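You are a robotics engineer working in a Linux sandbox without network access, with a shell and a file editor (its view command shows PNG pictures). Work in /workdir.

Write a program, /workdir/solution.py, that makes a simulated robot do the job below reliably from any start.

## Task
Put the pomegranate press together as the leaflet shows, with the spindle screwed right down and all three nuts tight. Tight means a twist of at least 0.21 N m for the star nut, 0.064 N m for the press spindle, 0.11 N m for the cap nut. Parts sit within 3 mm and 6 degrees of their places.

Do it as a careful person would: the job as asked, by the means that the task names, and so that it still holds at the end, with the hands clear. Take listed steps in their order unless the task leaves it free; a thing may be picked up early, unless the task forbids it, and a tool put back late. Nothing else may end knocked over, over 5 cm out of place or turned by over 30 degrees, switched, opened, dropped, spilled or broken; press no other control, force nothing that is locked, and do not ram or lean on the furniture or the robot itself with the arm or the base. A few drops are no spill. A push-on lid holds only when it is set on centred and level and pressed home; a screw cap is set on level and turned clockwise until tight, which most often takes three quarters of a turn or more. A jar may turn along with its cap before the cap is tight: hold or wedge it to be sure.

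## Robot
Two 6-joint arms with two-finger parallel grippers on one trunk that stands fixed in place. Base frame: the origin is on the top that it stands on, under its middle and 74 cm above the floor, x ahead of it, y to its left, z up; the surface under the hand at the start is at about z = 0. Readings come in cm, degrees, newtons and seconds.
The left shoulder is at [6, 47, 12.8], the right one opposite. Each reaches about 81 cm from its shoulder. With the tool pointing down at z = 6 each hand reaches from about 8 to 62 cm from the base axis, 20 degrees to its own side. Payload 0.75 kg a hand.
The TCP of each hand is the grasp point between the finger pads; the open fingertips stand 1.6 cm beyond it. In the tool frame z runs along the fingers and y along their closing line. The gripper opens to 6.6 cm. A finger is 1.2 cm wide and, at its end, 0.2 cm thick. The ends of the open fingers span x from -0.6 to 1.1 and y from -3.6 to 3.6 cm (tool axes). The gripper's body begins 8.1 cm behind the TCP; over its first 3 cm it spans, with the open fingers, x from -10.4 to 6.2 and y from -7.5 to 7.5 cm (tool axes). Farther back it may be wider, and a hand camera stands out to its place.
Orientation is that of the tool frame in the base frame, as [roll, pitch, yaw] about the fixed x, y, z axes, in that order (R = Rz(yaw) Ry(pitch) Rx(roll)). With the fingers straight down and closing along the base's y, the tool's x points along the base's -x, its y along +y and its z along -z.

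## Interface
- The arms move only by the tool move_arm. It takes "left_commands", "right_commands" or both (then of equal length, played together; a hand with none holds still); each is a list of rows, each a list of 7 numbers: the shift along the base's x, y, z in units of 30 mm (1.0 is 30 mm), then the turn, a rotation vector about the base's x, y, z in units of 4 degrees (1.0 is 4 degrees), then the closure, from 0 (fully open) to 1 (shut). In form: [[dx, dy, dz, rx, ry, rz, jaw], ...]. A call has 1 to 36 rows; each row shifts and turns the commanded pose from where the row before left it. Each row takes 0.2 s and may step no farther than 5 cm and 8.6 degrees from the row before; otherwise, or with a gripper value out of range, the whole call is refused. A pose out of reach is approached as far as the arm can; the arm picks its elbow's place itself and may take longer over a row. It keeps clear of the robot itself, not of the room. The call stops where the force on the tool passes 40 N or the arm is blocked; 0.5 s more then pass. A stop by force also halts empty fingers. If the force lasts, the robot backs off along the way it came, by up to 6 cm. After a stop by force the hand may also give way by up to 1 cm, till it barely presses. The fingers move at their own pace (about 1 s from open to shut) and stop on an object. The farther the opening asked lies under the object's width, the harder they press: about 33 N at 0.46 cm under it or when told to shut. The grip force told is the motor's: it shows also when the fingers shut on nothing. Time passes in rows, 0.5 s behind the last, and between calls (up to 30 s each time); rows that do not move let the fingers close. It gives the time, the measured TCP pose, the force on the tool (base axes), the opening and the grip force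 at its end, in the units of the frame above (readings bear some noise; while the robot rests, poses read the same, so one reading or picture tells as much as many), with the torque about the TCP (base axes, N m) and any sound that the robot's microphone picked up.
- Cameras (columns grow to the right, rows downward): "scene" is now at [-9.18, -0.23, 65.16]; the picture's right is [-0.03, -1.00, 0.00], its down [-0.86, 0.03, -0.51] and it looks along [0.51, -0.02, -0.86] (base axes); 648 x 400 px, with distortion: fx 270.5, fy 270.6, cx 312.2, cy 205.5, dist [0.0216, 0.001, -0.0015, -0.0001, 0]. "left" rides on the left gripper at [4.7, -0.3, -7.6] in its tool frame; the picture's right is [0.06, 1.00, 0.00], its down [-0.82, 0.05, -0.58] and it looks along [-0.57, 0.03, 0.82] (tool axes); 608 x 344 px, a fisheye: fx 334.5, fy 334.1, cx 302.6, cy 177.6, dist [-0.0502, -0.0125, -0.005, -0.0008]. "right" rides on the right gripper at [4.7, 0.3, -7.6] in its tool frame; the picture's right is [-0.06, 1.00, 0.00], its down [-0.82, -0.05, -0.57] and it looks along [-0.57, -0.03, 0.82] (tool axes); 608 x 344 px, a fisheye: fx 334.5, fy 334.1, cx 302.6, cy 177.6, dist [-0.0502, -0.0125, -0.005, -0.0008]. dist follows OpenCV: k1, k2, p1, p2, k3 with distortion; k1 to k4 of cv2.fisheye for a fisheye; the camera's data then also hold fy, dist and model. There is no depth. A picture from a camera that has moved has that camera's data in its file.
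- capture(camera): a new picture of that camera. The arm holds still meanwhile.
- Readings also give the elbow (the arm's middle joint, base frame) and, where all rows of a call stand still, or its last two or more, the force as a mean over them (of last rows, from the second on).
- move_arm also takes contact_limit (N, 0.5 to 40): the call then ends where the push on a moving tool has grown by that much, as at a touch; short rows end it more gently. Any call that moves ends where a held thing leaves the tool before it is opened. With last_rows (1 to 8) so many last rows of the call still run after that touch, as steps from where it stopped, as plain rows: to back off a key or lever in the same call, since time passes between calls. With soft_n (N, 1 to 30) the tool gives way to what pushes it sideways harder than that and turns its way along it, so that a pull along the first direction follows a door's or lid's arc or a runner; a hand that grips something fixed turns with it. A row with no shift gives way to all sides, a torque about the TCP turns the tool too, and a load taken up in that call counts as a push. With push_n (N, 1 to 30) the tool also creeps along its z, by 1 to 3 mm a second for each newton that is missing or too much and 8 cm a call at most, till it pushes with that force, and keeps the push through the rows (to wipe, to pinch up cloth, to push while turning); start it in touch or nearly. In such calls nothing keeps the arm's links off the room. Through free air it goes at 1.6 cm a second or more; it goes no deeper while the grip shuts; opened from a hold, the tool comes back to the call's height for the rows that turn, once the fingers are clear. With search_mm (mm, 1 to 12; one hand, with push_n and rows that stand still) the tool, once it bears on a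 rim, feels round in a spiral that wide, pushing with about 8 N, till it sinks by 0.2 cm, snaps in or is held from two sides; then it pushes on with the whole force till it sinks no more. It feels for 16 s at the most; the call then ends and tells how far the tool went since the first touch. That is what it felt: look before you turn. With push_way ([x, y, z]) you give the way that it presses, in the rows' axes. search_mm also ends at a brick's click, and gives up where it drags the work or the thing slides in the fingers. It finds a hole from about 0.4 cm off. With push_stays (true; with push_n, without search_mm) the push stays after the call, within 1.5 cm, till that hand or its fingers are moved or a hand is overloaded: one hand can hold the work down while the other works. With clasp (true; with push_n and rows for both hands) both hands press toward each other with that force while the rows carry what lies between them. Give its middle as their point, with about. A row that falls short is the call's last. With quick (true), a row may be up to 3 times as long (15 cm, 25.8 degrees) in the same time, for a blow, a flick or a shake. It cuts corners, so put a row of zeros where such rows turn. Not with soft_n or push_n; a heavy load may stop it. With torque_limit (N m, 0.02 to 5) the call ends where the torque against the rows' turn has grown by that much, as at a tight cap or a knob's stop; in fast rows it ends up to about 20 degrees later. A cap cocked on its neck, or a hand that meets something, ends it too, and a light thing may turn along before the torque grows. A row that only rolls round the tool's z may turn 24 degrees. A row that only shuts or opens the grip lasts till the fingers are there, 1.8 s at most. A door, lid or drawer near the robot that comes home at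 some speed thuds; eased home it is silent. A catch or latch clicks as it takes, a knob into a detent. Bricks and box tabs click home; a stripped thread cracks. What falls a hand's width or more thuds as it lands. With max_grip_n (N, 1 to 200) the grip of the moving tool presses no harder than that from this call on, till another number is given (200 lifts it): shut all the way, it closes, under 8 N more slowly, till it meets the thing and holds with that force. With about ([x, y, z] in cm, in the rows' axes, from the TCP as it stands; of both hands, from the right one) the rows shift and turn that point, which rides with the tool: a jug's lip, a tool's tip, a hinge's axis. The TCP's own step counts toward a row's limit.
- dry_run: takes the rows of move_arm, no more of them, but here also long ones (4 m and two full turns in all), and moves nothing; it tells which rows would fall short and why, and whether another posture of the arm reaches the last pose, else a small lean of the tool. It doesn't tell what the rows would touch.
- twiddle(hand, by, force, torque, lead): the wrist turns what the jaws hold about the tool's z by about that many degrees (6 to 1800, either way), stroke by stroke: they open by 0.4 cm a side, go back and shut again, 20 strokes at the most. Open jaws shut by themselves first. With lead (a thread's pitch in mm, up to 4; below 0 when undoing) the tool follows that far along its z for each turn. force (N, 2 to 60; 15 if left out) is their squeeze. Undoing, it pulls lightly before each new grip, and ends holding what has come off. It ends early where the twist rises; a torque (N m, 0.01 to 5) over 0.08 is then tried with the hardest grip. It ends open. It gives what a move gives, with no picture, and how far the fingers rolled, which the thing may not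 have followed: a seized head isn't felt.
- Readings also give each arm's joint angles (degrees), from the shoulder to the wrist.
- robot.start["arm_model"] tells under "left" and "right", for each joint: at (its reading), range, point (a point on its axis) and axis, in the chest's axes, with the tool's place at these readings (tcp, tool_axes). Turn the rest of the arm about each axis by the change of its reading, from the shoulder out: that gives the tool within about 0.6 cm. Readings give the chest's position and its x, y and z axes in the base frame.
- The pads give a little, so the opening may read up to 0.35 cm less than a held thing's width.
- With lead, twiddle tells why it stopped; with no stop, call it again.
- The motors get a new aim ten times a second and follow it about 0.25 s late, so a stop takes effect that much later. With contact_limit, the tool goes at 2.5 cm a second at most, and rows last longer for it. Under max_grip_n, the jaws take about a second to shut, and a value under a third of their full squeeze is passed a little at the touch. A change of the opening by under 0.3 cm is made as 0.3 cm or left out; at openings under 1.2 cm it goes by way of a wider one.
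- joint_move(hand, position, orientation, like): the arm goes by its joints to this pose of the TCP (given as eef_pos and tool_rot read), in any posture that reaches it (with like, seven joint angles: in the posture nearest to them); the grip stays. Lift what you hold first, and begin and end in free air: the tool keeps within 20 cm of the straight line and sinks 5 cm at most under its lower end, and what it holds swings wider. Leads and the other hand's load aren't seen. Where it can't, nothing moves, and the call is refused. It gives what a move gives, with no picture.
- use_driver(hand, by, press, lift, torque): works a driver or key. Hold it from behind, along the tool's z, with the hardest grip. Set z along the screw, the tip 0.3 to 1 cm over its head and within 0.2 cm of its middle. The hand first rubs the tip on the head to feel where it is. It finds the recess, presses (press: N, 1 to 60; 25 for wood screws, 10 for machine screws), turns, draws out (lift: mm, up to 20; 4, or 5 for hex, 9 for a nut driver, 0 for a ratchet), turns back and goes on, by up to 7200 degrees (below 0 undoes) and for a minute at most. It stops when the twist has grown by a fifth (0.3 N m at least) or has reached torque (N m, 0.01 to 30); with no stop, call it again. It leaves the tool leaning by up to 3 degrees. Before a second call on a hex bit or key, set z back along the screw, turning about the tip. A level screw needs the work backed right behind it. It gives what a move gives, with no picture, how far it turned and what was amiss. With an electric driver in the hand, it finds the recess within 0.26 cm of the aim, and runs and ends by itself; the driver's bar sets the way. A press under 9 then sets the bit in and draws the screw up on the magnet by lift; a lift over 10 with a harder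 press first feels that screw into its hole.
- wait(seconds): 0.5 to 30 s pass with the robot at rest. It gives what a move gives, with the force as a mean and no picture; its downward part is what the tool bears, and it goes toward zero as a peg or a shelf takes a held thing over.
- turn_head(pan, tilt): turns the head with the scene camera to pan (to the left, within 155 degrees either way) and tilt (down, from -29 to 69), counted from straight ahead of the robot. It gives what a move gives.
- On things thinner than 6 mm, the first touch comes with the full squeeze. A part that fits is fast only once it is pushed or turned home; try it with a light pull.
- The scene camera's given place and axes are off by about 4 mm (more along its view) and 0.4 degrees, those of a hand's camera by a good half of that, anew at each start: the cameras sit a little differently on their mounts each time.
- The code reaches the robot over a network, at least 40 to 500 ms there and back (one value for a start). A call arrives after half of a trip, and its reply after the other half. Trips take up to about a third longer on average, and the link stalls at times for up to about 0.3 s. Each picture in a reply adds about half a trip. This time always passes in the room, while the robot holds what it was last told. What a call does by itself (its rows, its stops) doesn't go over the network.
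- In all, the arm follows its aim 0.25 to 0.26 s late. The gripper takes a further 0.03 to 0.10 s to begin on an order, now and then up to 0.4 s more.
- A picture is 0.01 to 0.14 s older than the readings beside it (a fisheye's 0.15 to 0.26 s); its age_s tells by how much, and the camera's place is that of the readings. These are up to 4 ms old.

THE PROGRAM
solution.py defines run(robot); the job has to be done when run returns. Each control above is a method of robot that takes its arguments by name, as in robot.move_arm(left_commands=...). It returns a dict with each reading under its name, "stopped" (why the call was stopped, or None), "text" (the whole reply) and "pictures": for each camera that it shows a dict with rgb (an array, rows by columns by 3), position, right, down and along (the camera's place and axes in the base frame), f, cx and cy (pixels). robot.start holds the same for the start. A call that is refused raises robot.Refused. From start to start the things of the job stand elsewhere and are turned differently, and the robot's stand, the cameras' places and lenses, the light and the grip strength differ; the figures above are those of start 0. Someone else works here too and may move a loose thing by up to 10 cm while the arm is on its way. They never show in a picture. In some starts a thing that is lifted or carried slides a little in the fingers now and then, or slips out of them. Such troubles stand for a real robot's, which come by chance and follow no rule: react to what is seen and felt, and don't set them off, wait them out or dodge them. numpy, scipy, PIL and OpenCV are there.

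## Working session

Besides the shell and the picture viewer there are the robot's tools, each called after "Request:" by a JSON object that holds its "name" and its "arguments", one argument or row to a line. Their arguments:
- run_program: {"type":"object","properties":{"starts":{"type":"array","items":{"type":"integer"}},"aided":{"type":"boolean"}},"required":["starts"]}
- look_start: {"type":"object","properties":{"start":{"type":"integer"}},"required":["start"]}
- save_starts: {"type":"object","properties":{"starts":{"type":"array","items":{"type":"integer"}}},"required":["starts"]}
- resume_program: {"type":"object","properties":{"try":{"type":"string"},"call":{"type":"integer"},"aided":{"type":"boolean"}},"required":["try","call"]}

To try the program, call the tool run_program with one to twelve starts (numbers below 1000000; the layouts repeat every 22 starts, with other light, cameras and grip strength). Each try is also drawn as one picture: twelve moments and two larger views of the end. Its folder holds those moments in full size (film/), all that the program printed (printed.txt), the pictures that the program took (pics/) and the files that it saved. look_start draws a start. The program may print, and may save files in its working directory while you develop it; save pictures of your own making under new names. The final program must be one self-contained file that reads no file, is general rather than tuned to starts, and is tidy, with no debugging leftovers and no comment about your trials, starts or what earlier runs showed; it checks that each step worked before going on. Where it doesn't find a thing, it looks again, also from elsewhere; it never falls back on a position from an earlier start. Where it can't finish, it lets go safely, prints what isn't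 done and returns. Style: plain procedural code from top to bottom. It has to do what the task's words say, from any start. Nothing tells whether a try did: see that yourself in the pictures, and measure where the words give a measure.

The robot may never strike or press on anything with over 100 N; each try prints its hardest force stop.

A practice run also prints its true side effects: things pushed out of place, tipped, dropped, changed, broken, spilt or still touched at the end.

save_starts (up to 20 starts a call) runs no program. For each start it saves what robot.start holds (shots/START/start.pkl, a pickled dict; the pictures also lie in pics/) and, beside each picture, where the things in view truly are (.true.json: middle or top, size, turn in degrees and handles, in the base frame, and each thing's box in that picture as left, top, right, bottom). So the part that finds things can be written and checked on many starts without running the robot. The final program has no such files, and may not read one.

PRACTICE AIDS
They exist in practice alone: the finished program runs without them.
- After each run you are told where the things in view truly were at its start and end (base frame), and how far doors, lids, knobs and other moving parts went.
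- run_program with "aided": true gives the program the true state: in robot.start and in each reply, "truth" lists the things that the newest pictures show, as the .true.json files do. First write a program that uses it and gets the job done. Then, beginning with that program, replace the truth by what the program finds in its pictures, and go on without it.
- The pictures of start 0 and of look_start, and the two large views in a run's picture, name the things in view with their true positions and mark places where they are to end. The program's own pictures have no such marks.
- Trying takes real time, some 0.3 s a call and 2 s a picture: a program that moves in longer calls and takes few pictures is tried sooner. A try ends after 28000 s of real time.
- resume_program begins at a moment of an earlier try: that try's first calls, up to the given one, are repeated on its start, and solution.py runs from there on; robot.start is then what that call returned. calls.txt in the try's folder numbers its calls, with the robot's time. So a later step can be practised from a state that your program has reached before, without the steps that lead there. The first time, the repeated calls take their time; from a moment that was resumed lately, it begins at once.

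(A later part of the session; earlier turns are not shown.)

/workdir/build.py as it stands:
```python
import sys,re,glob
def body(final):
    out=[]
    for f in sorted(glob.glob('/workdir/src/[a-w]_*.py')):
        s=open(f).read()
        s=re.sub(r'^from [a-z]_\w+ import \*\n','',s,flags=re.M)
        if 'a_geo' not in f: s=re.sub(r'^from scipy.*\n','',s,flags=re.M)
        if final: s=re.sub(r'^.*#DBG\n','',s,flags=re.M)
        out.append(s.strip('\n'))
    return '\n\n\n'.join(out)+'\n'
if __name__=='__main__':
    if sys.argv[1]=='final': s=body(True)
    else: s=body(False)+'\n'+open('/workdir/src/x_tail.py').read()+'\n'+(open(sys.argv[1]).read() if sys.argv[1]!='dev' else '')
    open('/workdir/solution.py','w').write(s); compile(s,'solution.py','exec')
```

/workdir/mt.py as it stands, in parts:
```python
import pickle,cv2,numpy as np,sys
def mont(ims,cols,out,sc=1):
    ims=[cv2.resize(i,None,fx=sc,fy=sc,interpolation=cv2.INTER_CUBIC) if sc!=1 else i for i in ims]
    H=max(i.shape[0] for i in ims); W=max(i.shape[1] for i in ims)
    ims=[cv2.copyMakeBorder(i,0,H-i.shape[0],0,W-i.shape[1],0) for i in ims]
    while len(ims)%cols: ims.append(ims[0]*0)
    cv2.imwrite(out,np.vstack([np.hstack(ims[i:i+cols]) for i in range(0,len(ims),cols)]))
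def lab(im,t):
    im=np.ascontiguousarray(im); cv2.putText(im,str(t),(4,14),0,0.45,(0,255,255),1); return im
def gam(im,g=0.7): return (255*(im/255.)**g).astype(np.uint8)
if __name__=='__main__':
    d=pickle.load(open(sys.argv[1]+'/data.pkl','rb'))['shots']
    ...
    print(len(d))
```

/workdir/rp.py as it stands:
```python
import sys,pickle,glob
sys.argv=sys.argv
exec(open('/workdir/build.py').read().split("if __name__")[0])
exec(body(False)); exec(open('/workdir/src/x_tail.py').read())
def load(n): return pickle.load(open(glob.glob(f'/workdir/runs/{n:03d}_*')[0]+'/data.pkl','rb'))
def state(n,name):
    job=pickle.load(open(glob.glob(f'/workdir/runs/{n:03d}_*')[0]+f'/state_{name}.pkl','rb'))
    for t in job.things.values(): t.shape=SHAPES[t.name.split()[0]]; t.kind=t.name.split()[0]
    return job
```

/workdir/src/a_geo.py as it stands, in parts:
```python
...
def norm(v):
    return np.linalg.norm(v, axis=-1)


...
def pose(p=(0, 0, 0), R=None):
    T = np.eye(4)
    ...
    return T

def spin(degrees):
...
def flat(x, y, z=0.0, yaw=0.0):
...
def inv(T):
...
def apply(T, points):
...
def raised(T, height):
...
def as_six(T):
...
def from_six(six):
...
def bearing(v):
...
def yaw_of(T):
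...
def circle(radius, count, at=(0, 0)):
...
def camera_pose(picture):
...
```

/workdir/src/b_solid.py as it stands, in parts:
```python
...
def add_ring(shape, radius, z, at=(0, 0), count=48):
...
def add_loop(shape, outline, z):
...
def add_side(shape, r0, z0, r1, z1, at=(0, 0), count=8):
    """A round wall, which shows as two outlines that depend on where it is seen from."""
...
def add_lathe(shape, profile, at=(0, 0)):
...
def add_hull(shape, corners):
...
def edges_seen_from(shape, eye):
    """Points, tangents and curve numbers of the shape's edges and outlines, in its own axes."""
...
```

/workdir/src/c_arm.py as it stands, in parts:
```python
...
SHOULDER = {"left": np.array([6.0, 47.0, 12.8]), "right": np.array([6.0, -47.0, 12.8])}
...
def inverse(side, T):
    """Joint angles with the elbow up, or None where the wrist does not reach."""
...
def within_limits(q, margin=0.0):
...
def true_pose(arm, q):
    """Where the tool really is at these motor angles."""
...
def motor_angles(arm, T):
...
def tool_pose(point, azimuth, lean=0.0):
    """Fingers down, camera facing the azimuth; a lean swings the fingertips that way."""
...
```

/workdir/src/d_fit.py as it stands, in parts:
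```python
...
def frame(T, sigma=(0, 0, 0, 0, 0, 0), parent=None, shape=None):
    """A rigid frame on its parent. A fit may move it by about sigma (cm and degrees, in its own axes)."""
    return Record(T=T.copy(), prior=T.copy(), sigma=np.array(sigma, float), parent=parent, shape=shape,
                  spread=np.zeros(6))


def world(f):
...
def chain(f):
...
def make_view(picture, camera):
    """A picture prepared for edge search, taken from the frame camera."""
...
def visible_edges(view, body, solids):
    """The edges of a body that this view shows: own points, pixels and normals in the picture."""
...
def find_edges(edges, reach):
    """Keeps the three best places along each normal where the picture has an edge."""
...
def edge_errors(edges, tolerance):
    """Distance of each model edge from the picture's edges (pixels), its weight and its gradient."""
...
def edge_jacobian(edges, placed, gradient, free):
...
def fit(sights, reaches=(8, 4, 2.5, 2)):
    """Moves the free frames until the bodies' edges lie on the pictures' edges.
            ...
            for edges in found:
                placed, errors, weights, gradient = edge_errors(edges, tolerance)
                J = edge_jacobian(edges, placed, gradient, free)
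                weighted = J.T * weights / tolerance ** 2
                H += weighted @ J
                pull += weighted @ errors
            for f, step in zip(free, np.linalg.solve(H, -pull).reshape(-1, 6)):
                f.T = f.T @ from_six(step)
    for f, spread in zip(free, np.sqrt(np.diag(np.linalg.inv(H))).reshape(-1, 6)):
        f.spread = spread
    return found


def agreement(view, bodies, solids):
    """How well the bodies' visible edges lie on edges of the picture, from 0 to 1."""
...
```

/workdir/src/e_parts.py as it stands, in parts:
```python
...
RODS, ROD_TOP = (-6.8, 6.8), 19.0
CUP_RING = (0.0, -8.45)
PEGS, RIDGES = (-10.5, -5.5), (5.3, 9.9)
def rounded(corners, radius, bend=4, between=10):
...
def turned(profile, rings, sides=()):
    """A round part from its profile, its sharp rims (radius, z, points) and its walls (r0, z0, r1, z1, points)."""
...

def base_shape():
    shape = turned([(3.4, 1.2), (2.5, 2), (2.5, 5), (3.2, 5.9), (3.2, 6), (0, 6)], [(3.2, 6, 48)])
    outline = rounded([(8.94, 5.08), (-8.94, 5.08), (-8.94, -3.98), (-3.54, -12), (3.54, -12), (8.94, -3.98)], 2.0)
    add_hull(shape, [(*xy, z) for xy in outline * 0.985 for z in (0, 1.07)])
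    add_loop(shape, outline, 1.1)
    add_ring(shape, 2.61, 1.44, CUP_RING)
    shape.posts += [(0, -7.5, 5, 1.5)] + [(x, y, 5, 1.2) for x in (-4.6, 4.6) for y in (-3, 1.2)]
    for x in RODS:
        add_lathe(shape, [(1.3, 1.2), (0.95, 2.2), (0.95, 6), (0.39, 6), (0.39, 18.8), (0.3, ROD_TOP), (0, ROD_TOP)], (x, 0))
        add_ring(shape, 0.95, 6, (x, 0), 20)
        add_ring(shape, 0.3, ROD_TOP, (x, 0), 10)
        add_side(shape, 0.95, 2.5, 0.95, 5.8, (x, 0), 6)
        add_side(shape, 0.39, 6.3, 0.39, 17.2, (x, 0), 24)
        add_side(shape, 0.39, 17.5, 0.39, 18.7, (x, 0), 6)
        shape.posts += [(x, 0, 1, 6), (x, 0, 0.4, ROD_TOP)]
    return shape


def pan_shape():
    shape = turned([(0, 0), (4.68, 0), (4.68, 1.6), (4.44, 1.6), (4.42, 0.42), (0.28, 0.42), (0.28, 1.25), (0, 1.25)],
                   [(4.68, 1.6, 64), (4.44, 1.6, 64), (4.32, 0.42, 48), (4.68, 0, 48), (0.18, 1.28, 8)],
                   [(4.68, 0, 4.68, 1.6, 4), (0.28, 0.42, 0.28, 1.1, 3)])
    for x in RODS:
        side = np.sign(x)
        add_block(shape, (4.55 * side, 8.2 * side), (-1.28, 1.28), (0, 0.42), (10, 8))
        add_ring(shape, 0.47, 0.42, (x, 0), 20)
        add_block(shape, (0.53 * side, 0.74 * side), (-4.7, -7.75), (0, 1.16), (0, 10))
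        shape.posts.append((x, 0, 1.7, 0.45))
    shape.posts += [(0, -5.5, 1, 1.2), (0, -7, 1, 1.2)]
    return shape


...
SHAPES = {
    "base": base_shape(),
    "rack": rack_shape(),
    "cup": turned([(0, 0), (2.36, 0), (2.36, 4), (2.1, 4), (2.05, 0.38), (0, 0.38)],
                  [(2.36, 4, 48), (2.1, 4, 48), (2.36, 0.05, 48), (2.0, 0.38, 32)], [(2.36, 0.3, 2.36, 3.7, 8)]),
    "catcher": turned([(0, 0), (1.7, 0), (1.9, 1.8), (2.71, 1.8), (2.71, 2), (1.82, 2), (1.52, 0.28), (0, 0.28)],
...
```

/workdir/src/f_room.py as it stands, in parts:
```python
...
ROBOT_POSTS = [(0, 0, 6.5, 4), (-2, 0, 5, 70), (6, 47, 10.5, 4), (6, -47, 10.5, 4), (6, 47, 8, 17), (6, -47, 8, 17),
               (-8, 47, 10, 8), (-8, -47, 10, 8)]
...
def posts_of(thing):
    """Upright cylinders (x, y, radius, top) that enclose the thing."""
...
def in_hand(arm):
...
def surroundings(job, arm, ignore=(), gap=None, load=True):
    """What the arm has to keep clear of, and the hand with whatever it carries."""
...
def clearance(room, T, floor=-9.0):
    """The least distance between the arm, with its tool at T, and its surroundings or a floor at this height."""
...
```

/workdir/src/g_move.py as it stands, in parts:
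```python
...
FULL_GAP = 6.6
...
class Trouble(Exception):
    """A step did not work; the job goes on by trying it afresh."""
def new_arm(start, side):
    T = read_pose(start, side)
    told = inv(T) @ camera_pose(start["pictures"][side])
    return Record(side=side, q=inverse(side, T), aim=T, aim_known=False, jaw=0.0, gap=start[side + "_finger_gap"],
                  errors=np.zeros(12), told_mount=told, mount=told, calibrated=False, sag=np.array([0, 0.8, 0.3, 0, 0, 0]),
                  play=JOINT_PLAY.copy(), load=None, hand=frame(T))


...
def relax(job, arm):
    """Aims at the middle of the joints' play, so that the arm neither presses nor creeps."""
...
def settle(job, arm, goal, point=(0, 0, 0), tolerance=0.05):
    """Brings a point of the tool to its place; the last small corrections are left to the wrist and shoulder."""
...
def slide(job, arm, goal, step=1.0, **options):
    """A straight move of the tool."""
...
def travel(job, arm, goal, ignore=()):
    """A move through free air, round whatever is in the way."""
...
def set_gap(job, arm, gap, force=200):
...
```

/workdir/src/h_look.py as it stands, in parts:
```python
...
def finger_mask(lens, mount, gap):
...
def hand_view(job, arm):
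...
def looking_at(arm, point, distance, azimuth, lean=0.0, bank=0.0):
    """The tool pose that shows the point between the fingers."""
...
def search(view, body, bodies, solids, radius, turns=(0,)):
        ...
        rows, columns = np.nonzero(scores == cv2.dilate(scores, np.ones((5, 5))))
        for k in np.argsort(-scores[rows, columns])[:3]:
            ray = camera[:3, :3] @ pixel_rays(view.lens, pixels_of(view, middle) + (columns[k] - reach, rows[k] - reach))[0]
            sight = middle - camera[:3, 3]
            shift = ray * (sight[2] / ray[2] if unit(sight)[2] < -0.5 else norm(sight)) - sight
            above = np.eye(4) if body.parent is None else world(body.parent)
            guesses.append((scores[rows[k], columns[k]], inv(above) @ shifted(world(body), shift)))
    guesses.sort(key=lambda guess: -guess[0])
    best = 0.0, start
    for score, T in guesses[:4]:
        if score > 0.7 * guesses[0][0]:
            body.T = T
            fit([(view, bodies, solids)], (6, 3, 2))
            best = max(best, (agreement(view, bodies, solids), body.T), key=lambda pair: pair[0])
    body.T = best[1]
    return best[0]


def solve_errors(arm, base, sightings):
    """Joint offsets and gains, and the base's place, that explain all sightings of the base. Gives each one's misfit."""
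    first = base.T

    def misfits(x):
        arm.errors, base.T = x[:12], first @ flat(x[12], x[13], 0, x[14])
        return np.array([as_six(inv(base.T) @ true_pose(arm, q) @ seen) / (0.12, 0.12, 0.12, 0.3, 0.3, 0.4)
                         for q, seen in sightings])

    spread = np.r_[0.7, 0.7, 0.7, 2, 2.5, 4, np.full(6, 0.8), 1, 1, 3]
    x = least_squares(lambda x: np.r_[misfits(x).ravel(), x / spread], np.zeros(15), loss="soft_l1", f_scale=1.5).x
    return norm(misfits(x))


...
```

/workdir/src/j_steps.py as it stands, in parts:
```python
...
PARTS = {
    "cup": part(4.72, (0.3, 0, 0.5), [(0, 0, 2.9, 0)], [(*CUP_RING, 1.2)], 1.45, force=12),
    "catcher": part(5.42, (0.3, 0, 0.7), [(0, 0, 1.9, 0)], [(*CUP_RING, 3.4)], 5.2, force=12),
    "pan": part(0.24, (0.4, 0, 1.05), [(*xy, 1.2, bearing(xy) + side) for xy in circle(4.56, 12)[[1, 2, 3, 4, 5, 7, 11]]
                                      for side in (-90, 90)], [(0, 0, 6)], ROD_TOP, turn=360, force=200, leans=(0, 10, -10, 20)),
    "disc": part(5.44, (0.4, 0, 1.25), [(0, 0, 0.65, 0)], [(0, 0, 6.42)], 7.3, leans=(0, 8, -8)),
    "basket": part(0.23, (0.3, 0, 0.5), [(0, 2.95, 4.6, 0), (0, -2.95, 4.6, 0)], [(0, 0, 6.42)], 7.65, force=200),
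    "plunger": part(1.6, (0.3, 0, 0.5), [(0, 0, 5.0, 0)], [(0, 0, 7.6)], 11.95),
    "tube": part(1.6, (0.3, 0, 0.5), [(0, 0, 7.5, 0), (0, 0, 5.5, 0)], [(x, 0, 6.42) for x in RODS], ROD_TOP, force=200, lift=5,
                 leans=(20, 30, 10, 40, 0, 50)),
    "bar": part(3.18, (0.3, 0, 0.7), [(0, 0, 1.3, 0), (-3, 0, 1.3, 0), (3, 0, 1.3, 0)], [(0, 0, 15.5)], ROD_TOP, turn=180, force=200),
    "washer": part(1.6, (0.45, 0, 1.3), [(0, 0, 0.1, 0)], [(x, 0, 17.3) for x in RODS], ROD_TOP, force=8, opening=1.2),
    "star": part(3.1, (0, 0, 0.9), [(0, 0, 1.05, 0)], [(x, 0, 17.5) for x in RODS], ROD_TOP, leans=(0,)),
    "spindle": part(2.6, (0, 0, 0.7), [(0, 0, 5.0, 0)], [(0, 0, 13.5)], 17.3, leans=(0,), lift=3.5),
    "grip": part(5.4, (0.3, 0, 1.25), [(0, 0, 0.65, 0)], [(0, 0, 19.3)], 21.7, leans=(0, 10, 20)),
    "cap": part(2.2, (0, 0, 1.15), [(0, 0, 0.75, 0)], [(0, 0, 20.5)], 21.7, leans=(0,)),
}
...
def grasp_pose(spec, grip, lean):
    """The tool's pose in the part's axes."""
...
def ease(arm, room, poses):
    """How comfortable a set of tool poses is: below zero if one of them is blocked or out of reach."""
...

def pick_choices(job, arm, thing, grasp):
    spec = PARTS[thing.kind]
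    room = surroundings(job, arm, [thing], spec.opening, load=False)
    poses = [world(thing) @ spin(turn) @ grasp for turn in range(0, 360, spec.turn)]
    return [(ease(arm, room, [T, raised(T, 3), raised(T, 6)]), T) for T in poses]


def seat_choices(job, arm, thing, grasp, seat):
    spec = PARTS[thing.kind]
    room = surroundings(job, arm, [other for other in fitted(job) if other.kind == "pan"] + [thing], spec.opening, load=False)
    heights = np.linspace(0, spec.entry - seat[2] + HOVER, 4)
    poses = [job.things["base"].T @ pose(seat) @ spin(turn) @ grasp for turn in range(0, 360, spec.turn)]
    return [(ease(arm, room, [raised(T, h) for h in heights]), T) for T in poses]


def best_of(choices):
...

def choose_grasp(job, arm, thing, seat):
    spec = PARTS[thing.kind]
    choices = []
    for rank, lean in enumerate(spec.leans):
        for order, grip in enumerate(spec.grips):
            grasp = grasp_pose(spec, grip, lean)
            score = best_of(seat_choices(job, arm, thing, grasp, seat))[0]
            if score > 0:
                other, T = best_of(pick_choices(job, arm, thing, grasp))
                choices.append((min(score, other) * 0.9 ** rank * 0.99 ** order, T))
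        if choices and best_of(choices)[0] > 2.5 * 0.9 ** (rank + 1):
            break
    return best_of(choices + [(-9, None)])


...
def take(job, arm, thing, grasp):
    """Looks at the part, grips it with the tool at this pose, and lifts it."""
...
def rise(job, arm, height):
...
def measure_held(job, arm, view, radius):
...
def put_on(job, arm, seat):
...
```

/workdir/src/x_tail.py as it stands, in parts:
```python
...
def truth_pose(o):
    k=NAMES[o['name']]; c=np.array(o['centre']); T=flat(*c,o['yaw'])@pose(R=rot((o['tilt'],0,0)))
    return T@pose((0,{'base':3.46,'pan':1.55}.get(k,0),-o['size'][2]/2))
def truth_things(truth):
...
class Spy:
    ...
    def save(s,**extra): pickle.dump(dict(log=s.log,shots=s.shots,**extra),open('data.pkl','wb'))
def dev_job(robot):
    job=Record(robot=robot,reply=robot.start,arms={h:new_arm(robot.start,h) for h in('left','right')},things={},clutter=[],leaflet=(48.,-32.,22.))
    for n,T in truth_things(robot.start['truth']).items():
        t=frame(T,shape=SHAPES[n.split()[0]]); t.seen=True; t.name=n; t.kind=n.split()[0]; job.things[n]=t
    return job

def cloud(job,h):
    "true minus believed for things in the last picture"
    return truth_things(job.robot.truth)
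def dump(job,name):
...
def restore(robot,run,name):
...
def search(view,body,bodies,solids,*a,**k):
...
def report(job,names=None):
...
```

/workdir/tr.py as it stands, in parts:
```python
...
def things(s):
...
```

View /workdir/v/o.png

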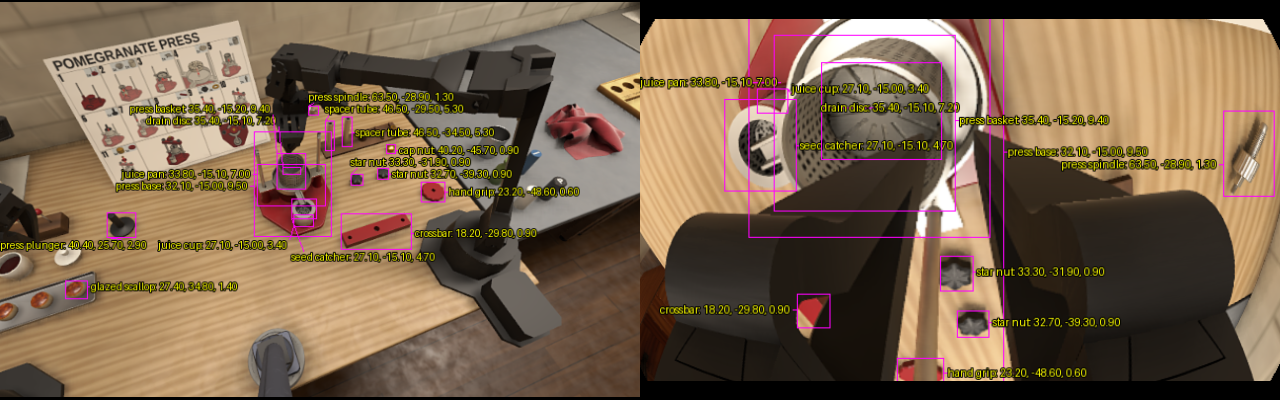

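```bash
cd /workdir && cat t_base.py | head -60; echo ------; head -70 t_parts.py
```

```text
import sys; sys.path.insert(0,'src')
from x_cal import *
def rounded(corners,r,n=4,m=10):
    out=[]; c=np.array(corners,float)
    for a,b,d,rr in zip(np.roll(c,1,0),c,np.roll(c,-1,0),r):
        u,v=unit(a-b),unit(d-b); half=np.arccos(u@v)/2; mid=b+unit(u+v)*rr/np.sin(half)
        p,q=b+u*rr/np.tan(half)-mid,b+v*rr/np.tan(half)-mid
        out.append([mid+unit(p+(q-p)*t)*rr for t in np.linspace(0,1,n)])
    res=[]
    for a,b in zip(out,out[1:]+out[:1]): res+=a+[a[-1]+(b[0]-a[-1])*t for t in np.linspace(0,1,m+2)[1:-1]]
    return np.array(res)
def base(P):
    g=Record(**P); sh=new_shape()
    o=rounded([(g.w,g.yb),(-g.w,g.yb),(-g.w,g.yc),(-g.wf,g.yf),(g.wf,g.yf),(g.w,g.yc)],[g.rb,g.rb,g.rc,g.rf,g.rf,g.rc])
    add_hull(sh,np.r_[np.c_[o*.985,np.zeros(len(o))],np.c_[o*.985,np.full(len(o),g.zt-.03)]])
    add_loop(sh,o,g.zt)
    add_lathe(sh,[(g.pf,g.zp),(g.pr,g.pz1),(g.pr,g.pz2),(g.pt,g.zs-.1),(g.pt,g.zs),(0,g.zs)]); add_ring(sh,g.pt,g.zs)
    for s in(-1,1):
        at=(s*g.X,0)
        add_lathe(sh,[(1.3,g.zp),(g.br,g.zp+1),(g.br,g.zb),(g.rr,g.zb),(g.rr,g.top-.3),(.25,g.top),(0,g.top)],at)
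        add_ring(sh,g.br,g.zb,at,20); add_side(sh,g.br,g.zp+1.3,g.br,g.zb-.2,at,6); add_side(sh,g.rr,g.zb+.3,g.rr,17.2,at,24)
        add_side(sh,g.rt,17.6,g.rt,18.6,at,4); add_ring(sh,g.rtip,g.top,at,10)
    add_ring(sh,g.ri,g.zr,(0,g.yr)); add_ring(sh,g.ro,g.zr,(0,g.yr))
    add_lathe(sh,[(g.ri,g.zp),(g.ri,g.zr),(g.ro,g.zr),(g.ro,g.zp)],(0,g.yr))
    return sh
P=dict(w=9,yb=5,yc=-4.2,wf=3.8,yf=-12.2,rb=2,rc=2,rf=2,zt=1.0,zp=1.2,pf=3.4,pr=2.5,pz1=2.,pz2=5.,pt=3.,zs=6,X=6.9,br=.95,zb=6,rr=.4,rt=.4,top=19,rtip=.28,ri=2.5,ro=2.75,zr=1.5,yr=-8.5)
if __name__=='__main__':
    S=shots('007_start3'); M=mounts(S)
    b=frame(flat(32.1+3.6,-15,0,-90)); b.make=base; b.shape=base(P)
    V=[hand_view(s,M) for s in S if s['tag']=='post']
    for v in V: coarse(v,b,[],40); fit([(v,[b],[])],(12,8,5,4))
    mont([overlay(v,[b],sc=1) for v in V[:36:3]],3,'v/o1.png')
    good=[v for v in V if agreement(v,b,[])[0]>.12]; print(len(good),len(V))
    Sg={k:.5 for k in P if k not in('w','pf','pr','pz1','pz2','zp')}; Sg['zs']=.01; Sg['yb']=.5
    calib([(v,[b],[]) for v in good],P,Sg,(6,4,3,2,2,1.5))
    print([round(agreement(v,b,[])[0],2) for v in V])
    mont([overlay(v,[b],sc=2,crop=True) for v in good[:36:6]],3)
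    pickle.dump((P,[(v.shot['cam'],v.shot['state'],v.hand.T,v.hand.spread) for v in good]),open('v/base.pkl','wb'))
------
import sys; sys.path.insert(0,'/workdir/src')
from x_cal import *
import c_arm as A
from t_base import base,rounded
PB=pickle.load(open('/workdir/v/base.pkl','rb'))[0]
def cupm(P):
    g=Record(**P); s=new_shape()
    add_lathe(s,[(0,0),(g.r0,0),(g.ro,g.h),(g.ri,g.h),(g.rf,g.zf),(0,g.zf)])
    add_ring(s,g.ro,g.h); add_ring(s,g.ri,g.h); add_ring(s,g.r0,g.z0); add_ring(s,g.rf,g.zf); add_side(s,g.r0,.3,g.ro,g.h-.3)
    return s
def catcher(P):
    g=Record(**P); s=new_shape()
    add_lathe(s,[(0,0),(g.rb,0),(g.rb,g.zu),(g.ro,g.zu),(g.ro,g.h),(g.ri,g.h),(g.rf,g.zf),(0,g.zf)])
    add_ring(s,g.ro,g.h); add_ring(s,g.ri,g.h); add_ring(s,g.rf,g.zf); add_ring(s,g.rb,0)
    return s
def pan(P):
    g=Record(**P); s=new_shape()
    add_lathe(s,[(0,0),(g.ro,0),(g.ro,g.h),(g.ri,g.h),(g.ri,g.zf),(g.rp,g.zf),(g.rp,g.zp),(0,g.zp)])
    add_ring(s,g.ro,g.h,count=64); add_ring(s,g.ri,g.h,count=64); add_ring(s,g.rf,g.zf); add_ring(s,g.ro,0); add_side(s,g.ro,0,g.ro,g.h,count=4)
    add_side(s,g.rp,g.zf,g.rp,g.zp-.2,count=3); add_ring(s,g.rt,g.zp,count=8)
    for k in(-1,1):
        add_block(s,(k*4.4,k*g.L),(-g.w,g.w),(0,g.ze),(10,8)); add_ring(s,g.rh,g.ze,(k*g.X,0),20)
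        add_block(s,(k*g.si,k*g.so),(-4.6,-g.S),(0,g.zs),(0,10))
    return s
def disc(P):
    g=Record(**P); s=new_shape()
    add_lathe(s,[(0,0),(g.ro,0),(g.ro,g.zc),(g.rt,g.h),(0,g.h)]); add_ring(s,g.rt,g.h); add_ring(s,g.ro,0); add_ring(s,g.rh,g.h,count=16); add_side(s,g.ro,0,g.ro,g.zc,count=3)
    return s
def basket(P):
    g=Record(**P); s=new_shape()
    add_lathe(s,[(g.r0,0),(g.ro,g.h),(g.ri,g.h),(g.rf,0)]); add_ring(s,g.ro,g.h,count=64); add_ring(s,g.ri,g.h,count=64); add_ring(s,g.r0,0); add_ring(s,g.rf,0); add_side(s,g.r0,.3,g.ro,g.h-.3,count=12)
    return s
def plunger(P):
    g=Record(**P); s=new_shape()
    add_lathe(s,[(0,0),(g.ro,0),(g.ro,g.zf),(g.rs,g.zf),(g.rs,g.h),(0,g.h)]); add_ring(s,g.ro,0); add_ring(s,g.ro,g.zf); add_ring(s,g.rs,g.h,count=24); add_ring(s,g.rs,g.zf,count=20); add_side(s,g.rs,g.zf,g.rs,g.h)
    return s
def bar(P):
    g=Record(**P); s=new_shape()
    add_block(s,(-g.L,g.L),(-g.w,g.w),(0,g.h),(30,6),True)
    for x,r in((-g.X,g.rh),(0,g.rm),(g.X,g.rh)): add_ring(s,r,g.h,(x,0),20)
    return s
def tube(P):
    g=Record(**P); s=new_shape()
    add_lathe(s,[(g.tr,0),(g.tr,g.th),(0,g.th)]); add_ring(s,g.tr,g.th,count=24); add_ring(s,g.ti,g.th,count=16); add_ring(s,g.tr,0,count=20); add_side(s,g.tr,0,g.tr,g.th,count=20)
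    return s
def washer(P):
    g=Record(**P); s=new_shape()
    add_lathe(s,[(g.wi,0),(g.wr,0),(g.wr,g.wh),(g.wi,g.wh)]); add_ring(s,g.wr,g.wh,count=24); add_ring(s,g.wi,g.wh,count=16); add_ring(s,g.wr,0,count=24)
    return s
def rack(P):
    g=Record(**P); s=new_shape()
    add_block(s,(g.x0,g.x1),(-g.w,g.w),(0,g.h),(36,10),True)
    add_lathe(s,[(g.so,g.h),(g.so,g.sz),(0,g.sz)]); add_ring(s,g.so,g.sz,count=32); add_ring(s,g.si,g.sz,count=20); add_ring(s,g.so,g.h,count=24); add_side(s,g.so,g.h,g.so,g.sz,count=5)
    for x in(g.w1,g.w2): add_block(s,(x-g.rw,x+g.rw),(-g.rl,g.rl),(g.h,g.rz),(2,10))
    return s
def lobed(r0,r1,n,count,p=1):
    a=np.arange(count)*2*np.pi/count
    return circle(r0+(r1-r0)*((1+np.cos(n*a))/2)**p,count)
def star(P):
    g=Record(**P); s=new_shape(); o=lobed(g.r0,g.r1,6,48)
    add_lathe(s,[(g.rb,0),(g.rb,g.z0),(g.r0-.03,g.z0),(g.r0-.03,g.z1),(0,g.h)]); add_loop(s,o,g.z1); add_loop(s,o,g.z0); add_ring(s,g.rb,0,count=20)
    for a in range(0,180,60): add_hull(s,apply(spin(a),box((-g.r1+.08,g.r1-.08),(-.22,.22),(g.z0,g.z1-.03))))
    return s
def cap(P):
    g=Record(**P); s=new_shape()
    add_lathe(s,[(g.r,0),(g.r,g.z1),(g.r2,g.z2),(0,g.h)]); add_ring(s,g.r,0,count=32); add_ring(s,g.r,g.z1,count=32); add_side(s,g.r,0,g.r,g.z1,count=4)
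    return s
def grip(P):
    g=Record(**P); s=new_shape(); o=lobed(g.r0,g.r1,12,96)
    add_lathe(s,[(g.r0,0),(g.r0,g.h),(0,g.h)]); add_loop(s,o,g.h); add_loop(s,o,0)
```

```bash
cd /workdir && cat >> rp.py <<'E'
from mt import mont
def shot_view(s,arm):
    "view from a recorded hand picture with the arm's calibration"
    p=s['pic']; q=inverse(arm.side,camera_pose(p)@inv(arm.told_mount))
    hand=frame(true_pose(arm,q)); v=make_view(p,frame(arm.mount,parent=hand)); v.hand=hand; v.q=q
    v.mask=finger_mask(v.lens,arm.mount,s['state'][arm.side+'_finger_gap']); return v
def over(view,bodies,solids=(),sc=1.5,crop=False,tag=''):
    im=cv2.resize((255*(view.rgb[:,:,::-1]/255.)**.75).astype(np.uint8),None,fx=sc,fy=sc,interpolation=cv2.INTER_CUBIC); P=[]
    for b in bodies:
        e=visible_edges(view,b,list(bodies)+list(solids))
        if not len(e.index): continue
        find_edges(e,2); w=edge_errors(e,1.0)[2]; P.append((e.pixels+.5)*sc-.5)
        for p,ww in zip(P[-1],w): cv2.circle(im,tuple(np.round(p*16).astype(int)),16,(0,255,0) if ww>.15 else (255,0,255),-1,cv2.LINE_AA,4)
    if crop and P:
        P=np.vstack(P); a=np.maximum(P.min(0)-25,0).astype(int); b=(P.max(0)+25).astype(int); im=im[a[1]:b[1],a[0]:b[0]]
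    im=im[::-1,::-1].copy() if view.lens.fisheye else im
    cv2.putText(im,str(tag),(4,16),0,.6,(0,255,255),1); return im
def dimfit(sights,P,Sg,reaches=(4,3,2,2,1.5)):
    "bodies with .make(P) are rebuilt; frames with sigma are free"
    keys=list(Sg); P0=dict(P); free=[]
    for view,bodies,_ in sights:
        for f in chain(view.camera)+[g for b in bodies for g in chain(b)]:
            if f.sigma.any() and not any(f is g for g in free): free.append(f)
    allb={id(b):b for _,bs,os_ in sights for b in bs+os_ if hasattr(b,'make')}
    sigma=np.r_[np.maximum(np.concatenate([f.sigma for f in free]),1e-5),[Sg[k] for k in keys]]
    for reach in reaches:
      for tol in reach*np.array([.6,.4]):
        made={}
        for b in allb.values():
            if b.make not in made: made[b.make]=[b.make(P)]+[b.make({**P,k:P[k]+.01}) for k in keys]
            b.shape=made[b.make][0]
        H=np.diag(sigma**-2.); pull=H@np.r_[np.concatenate([as_six(inv(f.prior)@f.T) for f in free]),[P[k]-P0[k] for k in keys]]
        for view,bodies,others in sights:
            for b in bodies:
                e=visible_edges(view,b,bodies+others)
                if not len(e.index): continue
                find_edges(e,reach); placed,err,w,g=edge_errors(e,tol); J=edge_jacobian(e,placed,g,free); K=np.zeros((len(err),len(keys)))
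                if hasattr(b,'make'):
                    T=world(b); eye=apply(inv(T),world(view.camera)[:3,3])
                    for j,sh in enumerate(made[b.make][1:]): K[:,j]=(((edges_seen_from(sh,eye)[0][e.index]-e.points)@T[:3,:3].T)*g).sum(1)/.01
                J=np.c_[J,K]; W=J.T*w/tol**2; H+=W@J; pull+=W@err
        st=np.linalg.solve(H,-pull)
        for i,f in enumerate(free): f.T=f.T@from_six(st[6*i:6*i+6])
        for j,k in enumerate(keys): P[k]+=st[6*len(free)+j]
    sd=np.sqrt(np.diag(np.linalg.inv(H)))[6*len(free):]
    print({k:f'{P[k]:.3f}~{s:.3f}' for k,s in zip(keys,sd)})
E
cat > t1.py <<'E'
from rp import *
job=state(11,'cal'); d=load(11)
def mk(P):
    g=Record(**P); sh=turned([(3.4,g.zp),(2.5,g.zp+.8),(2.5,g.zs-1),(g.pt,g.zs-.1),(g.pt,g.zs),(0,g.zs)],[(g.pt,g.zs,48)])
    C=[(g.w,g.yb),(-g.w,g.yb),(-g.w,g.yc),(-g.wf,g.yf),(g.wf,g.yf),(g.w,g.yc)]
    o=rounded(C,2.0); add_hull(sh,[(*xy,z) for xy in o*.985 for z in(0.1,g.zt-.03)]); add_loop(sh,o,g.zt)
    add_loop(sh,(o-(0,-3.46))*g.k+(0,-3.46),g.z0)
    add_ring(sh,g.ro,g.zr,(0,g.yr)); 
    for x in(-g.X,g.X):
        add_lathe(sh,[(1.3,g.zp),(g.br,g.zp+1),(g.br,g.zb),(g.rr,g.zb),(g.rr,g.top-.2),(g.rtip,g.top),(0,g.top)],(x,0))
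        add_ring(sh,g.br,g.zb,(x,0),20); add_ring(sh,g.rtip,g.top,(x,0),10); add_side(sh,g.br,2.7,g.br,5.8,(x,0),6); add_side(sh,g.rr,6.5,g.rr,17.2,(x,0),24); add_side(sh,g.rt,17.5,g.rt,18.7,(x,0),6)
    return sh
P=dict(w=8.94,yb=5.08,yc=-3.98,wf=3.54,yf=-12,zt=1.3,zp=1.4,pt=3.2,zs=6.2,X=6.8,br=.95,zb=6.2,rr=.39,rt=.39,top=19.1,rtip=.3,ro=2.61,zr=1.64,yr=-8.45,k=1.005,z0=0.05)
b=frame(job.things['base'].T@pose((0,0,-.2))); b.make=mk; b.shape=mk(P); V=[]
for s in d['shots']:
    if s['cam']!='scene' and s['state'][s['cam']+'_finger_gap']>6:
        v=shot_view(s,job.arms[s['cam']]); v.hand.sigma[:]=(.5,.5,.5,1,1,1)
        if len(visible_edges(v,b,[b]).index)>100:
            fit([(v,[b],[])],(6,3,2)); a=agreement(v,[b],[])
            if a>.3: V.append(v)
print(len(V))
Sg={k:.3 for k in P if k not in('zp','zs','X')}; Sg['k']=.02
dimfit([(v,[b],[]) for v in V],P,Sg)
mont([over(v,[b],sc=2.5,crop=True) for v in V[1:12:2]],3,'v/o.png')
E
python t1.py
```

```text
14
{'w': '8.943~0.009', 'yb': '5.105~0.013', 'yc': '-3.949~0.024', 'wf': '3.561~0.016', 'yf': '-11.905~0.014', 'zt': '1.328~0.009', 'pt': '3.194~0.006', 'br': '0.949~0.004', 'zb': '6.248~0.008', 'rr': '0.373~0.002', 'rt': '0.389~0.006', 'top': '19.043~0.020', 'rtip': '0.300~0.009', 'ro': '2.592~0.005', 'zr': '1.680~0.009', 'yr': '-8.423~0.012', 'k': '0.977~0.002', 'z0': '-0.124~0.026'}
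```

```bash
cd /workdir && python - <<'E'
s=open('src/e_parts.py').read()
a=s.index('def base_shape'); b=s.index('def pan_shape')
s=s[:a]+'''def base_shape():
    shape = turned([(3.4, 1.4), (2.5, 2.2), (2.5, 5.2), (3.2, 6.1), (3.2, 6.2), (0, 6.2)], [(3.2, 6.2, 48)])
    outline = rounded([(8.94, 5.1), (-8.94, 5.1), (-8.94, -3.95), (-3.56, -11.92), (3.56, -11.92), (8.94, -3.95)], 2.0)
    add_hull(shape, [(*xy, z) for xy in outline * 0.985 for z in (0, 1.28)])
    add_loop(shape, outline, 1.31)
    add_ring(shape, 2.6, 1.66, CUP_RING)
    shape.posts += [(0, -7.5, 5, 1.7)] + [(x, y, 5, 1.4) for x in (-4.6, 4.6) for y in (-3, 1.2)]
    for x in RODS:
        add_lathe(shape, [(1.3, 1.4), (0.95, 2.4), (0.95, 6.22), (0.38, 6.22), (0.38, 18.8), (0.3, ROD_TOP), (0, ROD_TOP)], (x, 0))
        add_ring(shape, 0.95, 6.22, (x, 0), 20)
        add_ring(shape, 0.3, ROD_TOP, (x, 0), 10)
        add_side(shape, 0.95, 2.7, 0.95, 6, (x, 0), 6)
        add_side(shape, 0.38, 6.5, 0.38, 17.2, (x, 0), 24)
        add_side(shape, 0.39, 17.5, 0.39, 18.7, (x, 0), 6)
        shape.posts += [(x, 0, 1, 6.2), (x, 0, 0.4, ROD_TOP)]
    return shape


'''+s[b:]
s=s.replace("CUP_RING = (0.0, -8.45)","CUP_RING = (0.0, -8.43)")
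open('src/e_parts.py','w').write(s)

s=open('src/d_fit.py').read()
s=s.replace('''                  spread=np.zeros(6))''','''                  weight=None)''')
s=s.replace('''    for f, spread in zip(free, np.sqrt(np.diag(np.linalg.inv(H))).reshape(-1, 6)):
        f.spread = spread
    return found
''','''    covariance = np.linalg.inv(H)
    for k, f in enumerate(free):
        f.covariance = covariance[6 * k:6 * k + 6, 6 * k:6 * k + 6]
''').replace("weight=None","covariance=None")
open('src/d_fit.py','w').write(s)

s=open('src/h_look.py').read()
s=s.replace('''    best = 0.0, start
''','''    best = 0.0, start, None
''').replace('''(agreement(view, bodies, solids), body.T), key=lambda pair: pair[0])
    body.T = best[1]
''','''(agreement(view, bodies, solids), body.T, body.covariance), key=lambda found: found[0])
    _, body.T, body.covariance = best
''')
a=s.index('def solve_errors')
s=s[:a]+'''def solve_errors(arm, mark, sightings):
    """Joint offsets and gains, and the mark's place, that explain all sightings of it. Gives each one's misfit."""
    first = mark.T

    def misfits(x):
        arm.errors, mark.T = x[:12], first @ flat(x[12], x[13], 0, x[14])
        return np.array([weight @ as_six(inv(true_pose(arm, q) @ seen) @ mark.T) for q, seen, weight in sightings])

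    spread = np.r_[0.7, 0.7, 0.7, 2, 2.5, 4, np.full(6, 0.8), 1, 1, 3]
    x = least_squares(lambda x: np.r_[misfits(x).ravel(), x / spread], np.zeros(15), loss="soft_l1", f_scale=1.5).x
    return norm(misfits(x))


def calibrate_arm(job, arm, mark, count):
    """Looks at a thing from well spread postures to learn how the tool's true pose differs from the read one."""
    room = surroundings(job, arm, gap=FULL_GAP)
    large = mark.kind == "base"
    centre = apply(mark.T, (0, -2, 4) if large else (0, 0, 1))
    toward = bearing(centre - SHOULDER[arm.side])
    poses = [looking_at(arm, centre, distance, toward + azimuth, lean, bank) for distance in ((26, 32) if large else (21, 26))
             for azimuth in range(-120, 121, 30) for lean in (-10, 10, 30, 45) for bank in (-12, 12)]
    poses = [(motor_angles(arm, T), T) for T in poses]
    poses = [(q, T) for q, T in poses if within_limits(q, 4) and abs(q[3]) < 50 and clearance(room, T, 3) > 4]
    sightings, visited = [], [arm.q]
    for _ in range(2 * count):
        if not poses or len(sightings) >= count:
            break
        spread = [min(norm((q - v) * (2, 2, 1, 2, 1, 0.5)) for v in visited) for q, _ in poses]
        q, T = poses.pop(int(np.argmax(spread)))
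        try:
            travel(job, arm, T)
        except Trouble:
            continue
        visited.append(q)
        view = hand_view(job, arm)
        mark.T = flat(*mark.T[:2, 3], 0, yaw_of(mark.T))
        seen = frame(mark.T, (2, 2, 1, 3, 3, 6), shape=mark.shape)
        carried = [frame(thing.T, parent=seen, shape=thing.shape) for thing in job.things.values() if thing.parent is mark]
        first = len(sightings) < 2
        if search(view, seen, [seen] + carried, [], 4.5 if first else 2, range(-12, 13, 4) if first else (-2, 2)) > 0.3:
            doubt = 2 * seen.covariance + np.diag(np.square([0.1, 0.1, 0.1, 0.25, 0.25, 0.35]))
            sightings.append((arm.q, inv(arm.hand.T) @ seen.T, np.linalg.cholesky(np.linalg.inv(doubt)).T))
            misfits = solve_errors(arm, mark, sightings)
    if len(sightings) < 3 or np.median(misfits) > 5:
        raise Trouble(f"the {mark.kind} was not seen well enough to calibrate the {arm.side} arm")
    arm.calibrated = True
    print('  calibrated', arm.side, misfits, arm.errors)  #DBG
'''
open('src/h_look.py','w').write(s)

s=open('src/j_steps.py').read()
for a,b in [("[(*CUP_RING, 1.2)], 1.45","[(*CUP_RING, 1.4)], 1.7"),("[(*CUP_RING, 3.4)], 5.2","[(*CUP_RING, 3.65)], 5.4"),("[(0, 0, 6)], ROD_TOP","[(0, 0, 6.2)], ROD_TOP"),
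  ("[(0, 0, 6.42)], 7.3","[(0, 0, 6.62)], 7.5"),("[(0, 0, 6.42)], 7.65","[(0, 0, 6.62)], 7.85"),("[(0, 0, 7.6)], 11.95","[(0, 0, 7.82)], 12.15"),("(x, 0, 6.42)","(x, 0, 6.62)"),
  ("(0, 0, 15.5)","(0, 0, 15.72)"),("(x, 0, 17.3)","(x, 0, 17.5)"),("[(x, 0, 17.5) for x in RODS], ROD_TOP, leans=(0,)","[(x, 0, 17.68) for x in RODS], ROD_TOP, leans=(0,)"),
  ("[(0, 0, 13.5)], 17.3","[(0, 0, 13.7)], 17.5"),("[(0, 0, 19.3)], 21.7","[(0, 0, 19.5)], 21.9"),("[(0, 0, 20.5)], 21.7","[(0, 0, 20.7)], 21.9")]:
    assert a in s,a; s=s.replace(a,b)
s+='''

# ---------------------------------------------------------------- handing parts over on the table


def free_places(job, thing, places, margin):
    """Those of the poses at which the thing would keep this far from all others, with the room that is left."""
    posts = np.array(ROBOT_POSTS + job.clutter + [post for other in job.things.values() if other.seen and other is not thing
                                                  for post in posts_of(other)])
    own = np.array(thing.shape.posts)
    found = []
    for T in places:
        xy = apply(T, own[:, :3] * (1, 1, 0))[:, :2]
        gap = (norm(xy[:, None] - posts[:, :2]) - posts[:, 2] - own[:, 2:3]).min()
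        gap = min(gap, job.leaflet[0] - (xy[:, 0] + own[:, 2]).max())
        if gap > margin:
            found.append((gap, T))
    return found


def choose_handover(job, giver, taker, thing, seat):
    """A grasp for the giver, and a place on the table that suits both arms."""
    spec = PARTS[thing.kind]
    turns = range(0, 360, 30) if spec.turn > 90 else (0,)
    places = [flat(x, y, 0, turn) for x in np.arange(10, 46, 1.5) for y in np.arange(-18, 19, 1.5) for turn in turns]
    far = lambda T: max(norm((T[:3, 3] - SHOULDER[giver.side])[:2]) - 3, norm((T[:3, 3] - SHOULDER[taker.side])[:2]))
    places = sorted(free_places(job, thing, places, 1.5), key=lambda place: far(place[1]) - 2.5 * min(place[0], 4))
    picks = [(*best_of(pick_choices(job, giver, thing, grasp_pose(spec, grip, lean))), lean) for lean in spec.leans for grip in spec.grips]
    picks = [(score * 0.99 ** abs(lean), T) for score, T, lean in picks if score > 0]
    choices = []
    for _, place in places[:12] + places[12:200:8]:
        there = Record(**{**vars(thing), "T": place, "parent": None})
        room = surroundings(job, giver, [thing], spec.opening, load=False)
        ways = [(min(score, ease(giver, room, [raised(place @ spin(turn) @ inv(world(thing)) @ T, h) for h in (0, 3, 7)])), T, turn)
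                for score, T in picks for turn in range(0, 360, 30 if spec.turn < 90 else 360)]
        score, T, turn = best_of(ways + [(-9, None, 0)])
        if score > 0:
            choices.append((min(score, choose_grasp(job, taker, there, seat, thing)[0]), T, place @ spin(turn)))
            if choices[-1][0] > 1.2:
                break
    return best_of(choices + [(-9, None, None)])


def set_down(job, arm, place):
    """Stands the held part on the table at this pose and lets go of it."""
    thing = arm.load
    travel(job, arm, raised(place @ inv(in_hand(arm)), 4))
    measure_held(job, arm, hand_view(job, arm), 0.6)
    goal = place @ inv(in_hand(arm))
    settle(job, arm, raised(goal, 1.2), tolerance=0.3)
    slide(job, arm, raised(goal, -0.35), 0.3, free=False)
    relax(job, arm)
    T = world(thing)
    set_gap(job, arm, PARTS[thing.kind].opening)
    thing.T, thing.parent, arm.load = flat(*T[:2, 3], 0, yaw_of(T)), None, None
    rise(job, arm, 3)


def park(job, arm):
    sign = np.sign(SHOULDER[arm.side][1])
    travel(job, arm, tool_pose((27, 54 * sign, 27), 18 * sign, 0))
'''
s=s.replace("def pick_choices(job, arm, thing, grasp):","def pick_choices(job, arm, thing, grasp, twin=None):").replace("room = surroundings(job, arm, [thing], spec.opening, load=False)\n    poses = [world","room = surroundings(job, arm, [thing, twin], spec.opening, load=False)\n    poses = [world")
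s=s.replace("def choose_grasp(job, arm, thing, seat):","def choose_grasp(job, arm, thing, seat, twin=None):").replace("best_of(pick_choices(job, arm, thing, grasp))\n","best_of(pick_choices(job, arm, thing, grasp, twin))\n")
open('src/j_steps.py','w').write(s)
s=open('src/x_tail.py').read()
s=s.replace("'base':3.46,'pan':1.55","'base':3.4,'pan':1.58")
s=s.replace("job.things[n]=t\n    return job\n\ndef cloud","job.things[n]=t\n    add_rack(job)\n    return job\n\ndef cloud")
s+='''
def add_rack(job):
    a,b=[job.things[f'tube {i}'].T for i in (1,2)]
    yaw=yaw_of(a); d=a[:3,0]
    if (b-a)[:3,3]@d<0: a,b=b,a
    R=flat(*a[:2,3],0,yaw)@pose((10.5,0,0))
    def add(n,T): t=frame(T,shape=SHAPES[n.split()[0]]); t.seen=True; t.name=n; t.kind=n.split()[0]; job.things[n]=t
    add('rack',R)
    for i,x in enumerate(RIDGES): add(f'washer {i+1}',R@pose((x,0,1.57)))
'''
open('src/x_tail.py','w').write(s)
E
cat > e1.py <<'E'
def run(robot):
    robot=Spy(robot); job=restore(robot,'013_start3','basket'); R=job.arms['right']; L=job.arms['left']
    add_rack(job)
    for n in ('cup','catcher','pan','disc','basket'): job.things[n].T[:3,3]=PARTS[n].seats[0]
    try:
        calibrate_arm(job,R,job.things['base'],7); park(job,R); dump(job,'recal')
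        thing=job.things['plunger']; seat=PARTS['plunger'].seats[0]
        L.errors[:]=0; L.calibrated=False
        calibrate_arm(job,L,thing,5)
        score,T,place=choose_handover(job,L,R,thing,seat); print(score,place[:3,3])
        take(job,L,thing,T); set_down(job,L,place); park(job,L); dump(job,'relay')
        for n,k in (('plunger',0),('tube 1',0),('tube 2',1),('bar',0),('washer 1',0),('washer 2',1)):
            thing=job.things[n]; seat=PARTS[thing.kind].seats[k]; robot.tag=n
            score,T=choose_grasp(job,R,thing,seat); print(n,score,None if T is None else (as_six(inv(world(thing))@T),motor_angles(R,T)))
            if score<0: break
            take(job,R,thing,T); put_on(job,R,seat); report(job); dump(job,n)
    finally: robot.save()
E
python build.py e1.py; tail -2 runs/013_start3/calls.txt
cat > t1.py <<'E'
from rp import *
import time
job=state(13,'basket'); add_rack(job); R=job.arms['right']; L=job.arms['left']
R.q=motor_angles(R,tool_pose((27,-54,27),-18)); print(R.q)
t=time.time(); print(choose_handover(job,L,R,job.things['plunger'],PARTS['plunger'].seats[0]),time.time()-t)
print([(n,t.T[:3,3]) for n,t in job.things.items() if 'wash' in n or 'rack' in n])
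E
python t1.py
```

```text
186 427.4 s move_arm
187 427.7 s capture
[-18.34 -25.15 106.51   0.33 100.67  -5.22]
(-9, array([[ 0.16, -0.99, -0.  , 40.35],
       [-0.99, -0.16,  0.  , 26.  ],
       [-0.  ,  0.  , -1.  ,  5.5 ],
       [ 0.  ,  0.  ,  0.  ,  1.  ]]), array([[ 1. ,  0. ,  0. , 14.5],
       [ 0. ,  1. ,  0. , -1.5],
       [ 0. ,  0. ,  1. ,  0. ],
       [ 0. ,  0. ,  0. ,  1. ]])) 9.69713306427002
[('rack', array([ 46.5, -40. ,   0. ])), ('washer 1', array([ 46.5 , -45.3 ,   1.57])), ('washer 2', array([ 46.5 , -49.9 ,   1.57]))]
```

```bash
cd /workdir && sed -i 's/heights = np.linspace(0, spec.entry - seat\[2\] + HOVER, 4)/heights = np.linspace(1, spec.entry - seat[2] + HOVER, 4)/' src/j_steps.py && python t1.py && python build.py e1.py
```

```text
[-18.34 -25.15 106.51   0.33 100.67  -5.22]
(np.float64(1.6928584537076332), array([[ 0.16, -0.99, -0.  , 40.35],
       [-0.99, -0.16,  0.  , 26.  ],
       [-0.  ,  0.  , -1.  ,  5.5 ],
       [ 0.  ,  0.  ,  0.  ,  1.  ]]), array([[ 1. ,  0. ,  0. , 14.5],
       [ 0. ,  1. ,  0. , -1.5],
       [ 0. ,  0. ,  1. ,  0. ],
       [ 0. ,  0. ,  0. ,  1. ]])) 0.444857120513916
[('rack', array([ 46.5, -40. ,   0. ])), ('washer 1', array([ 46.5 , -45.3 ,   1.57])), ('washer 2', array([ 46.5 , -49.9 ,   1.57]))]
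```

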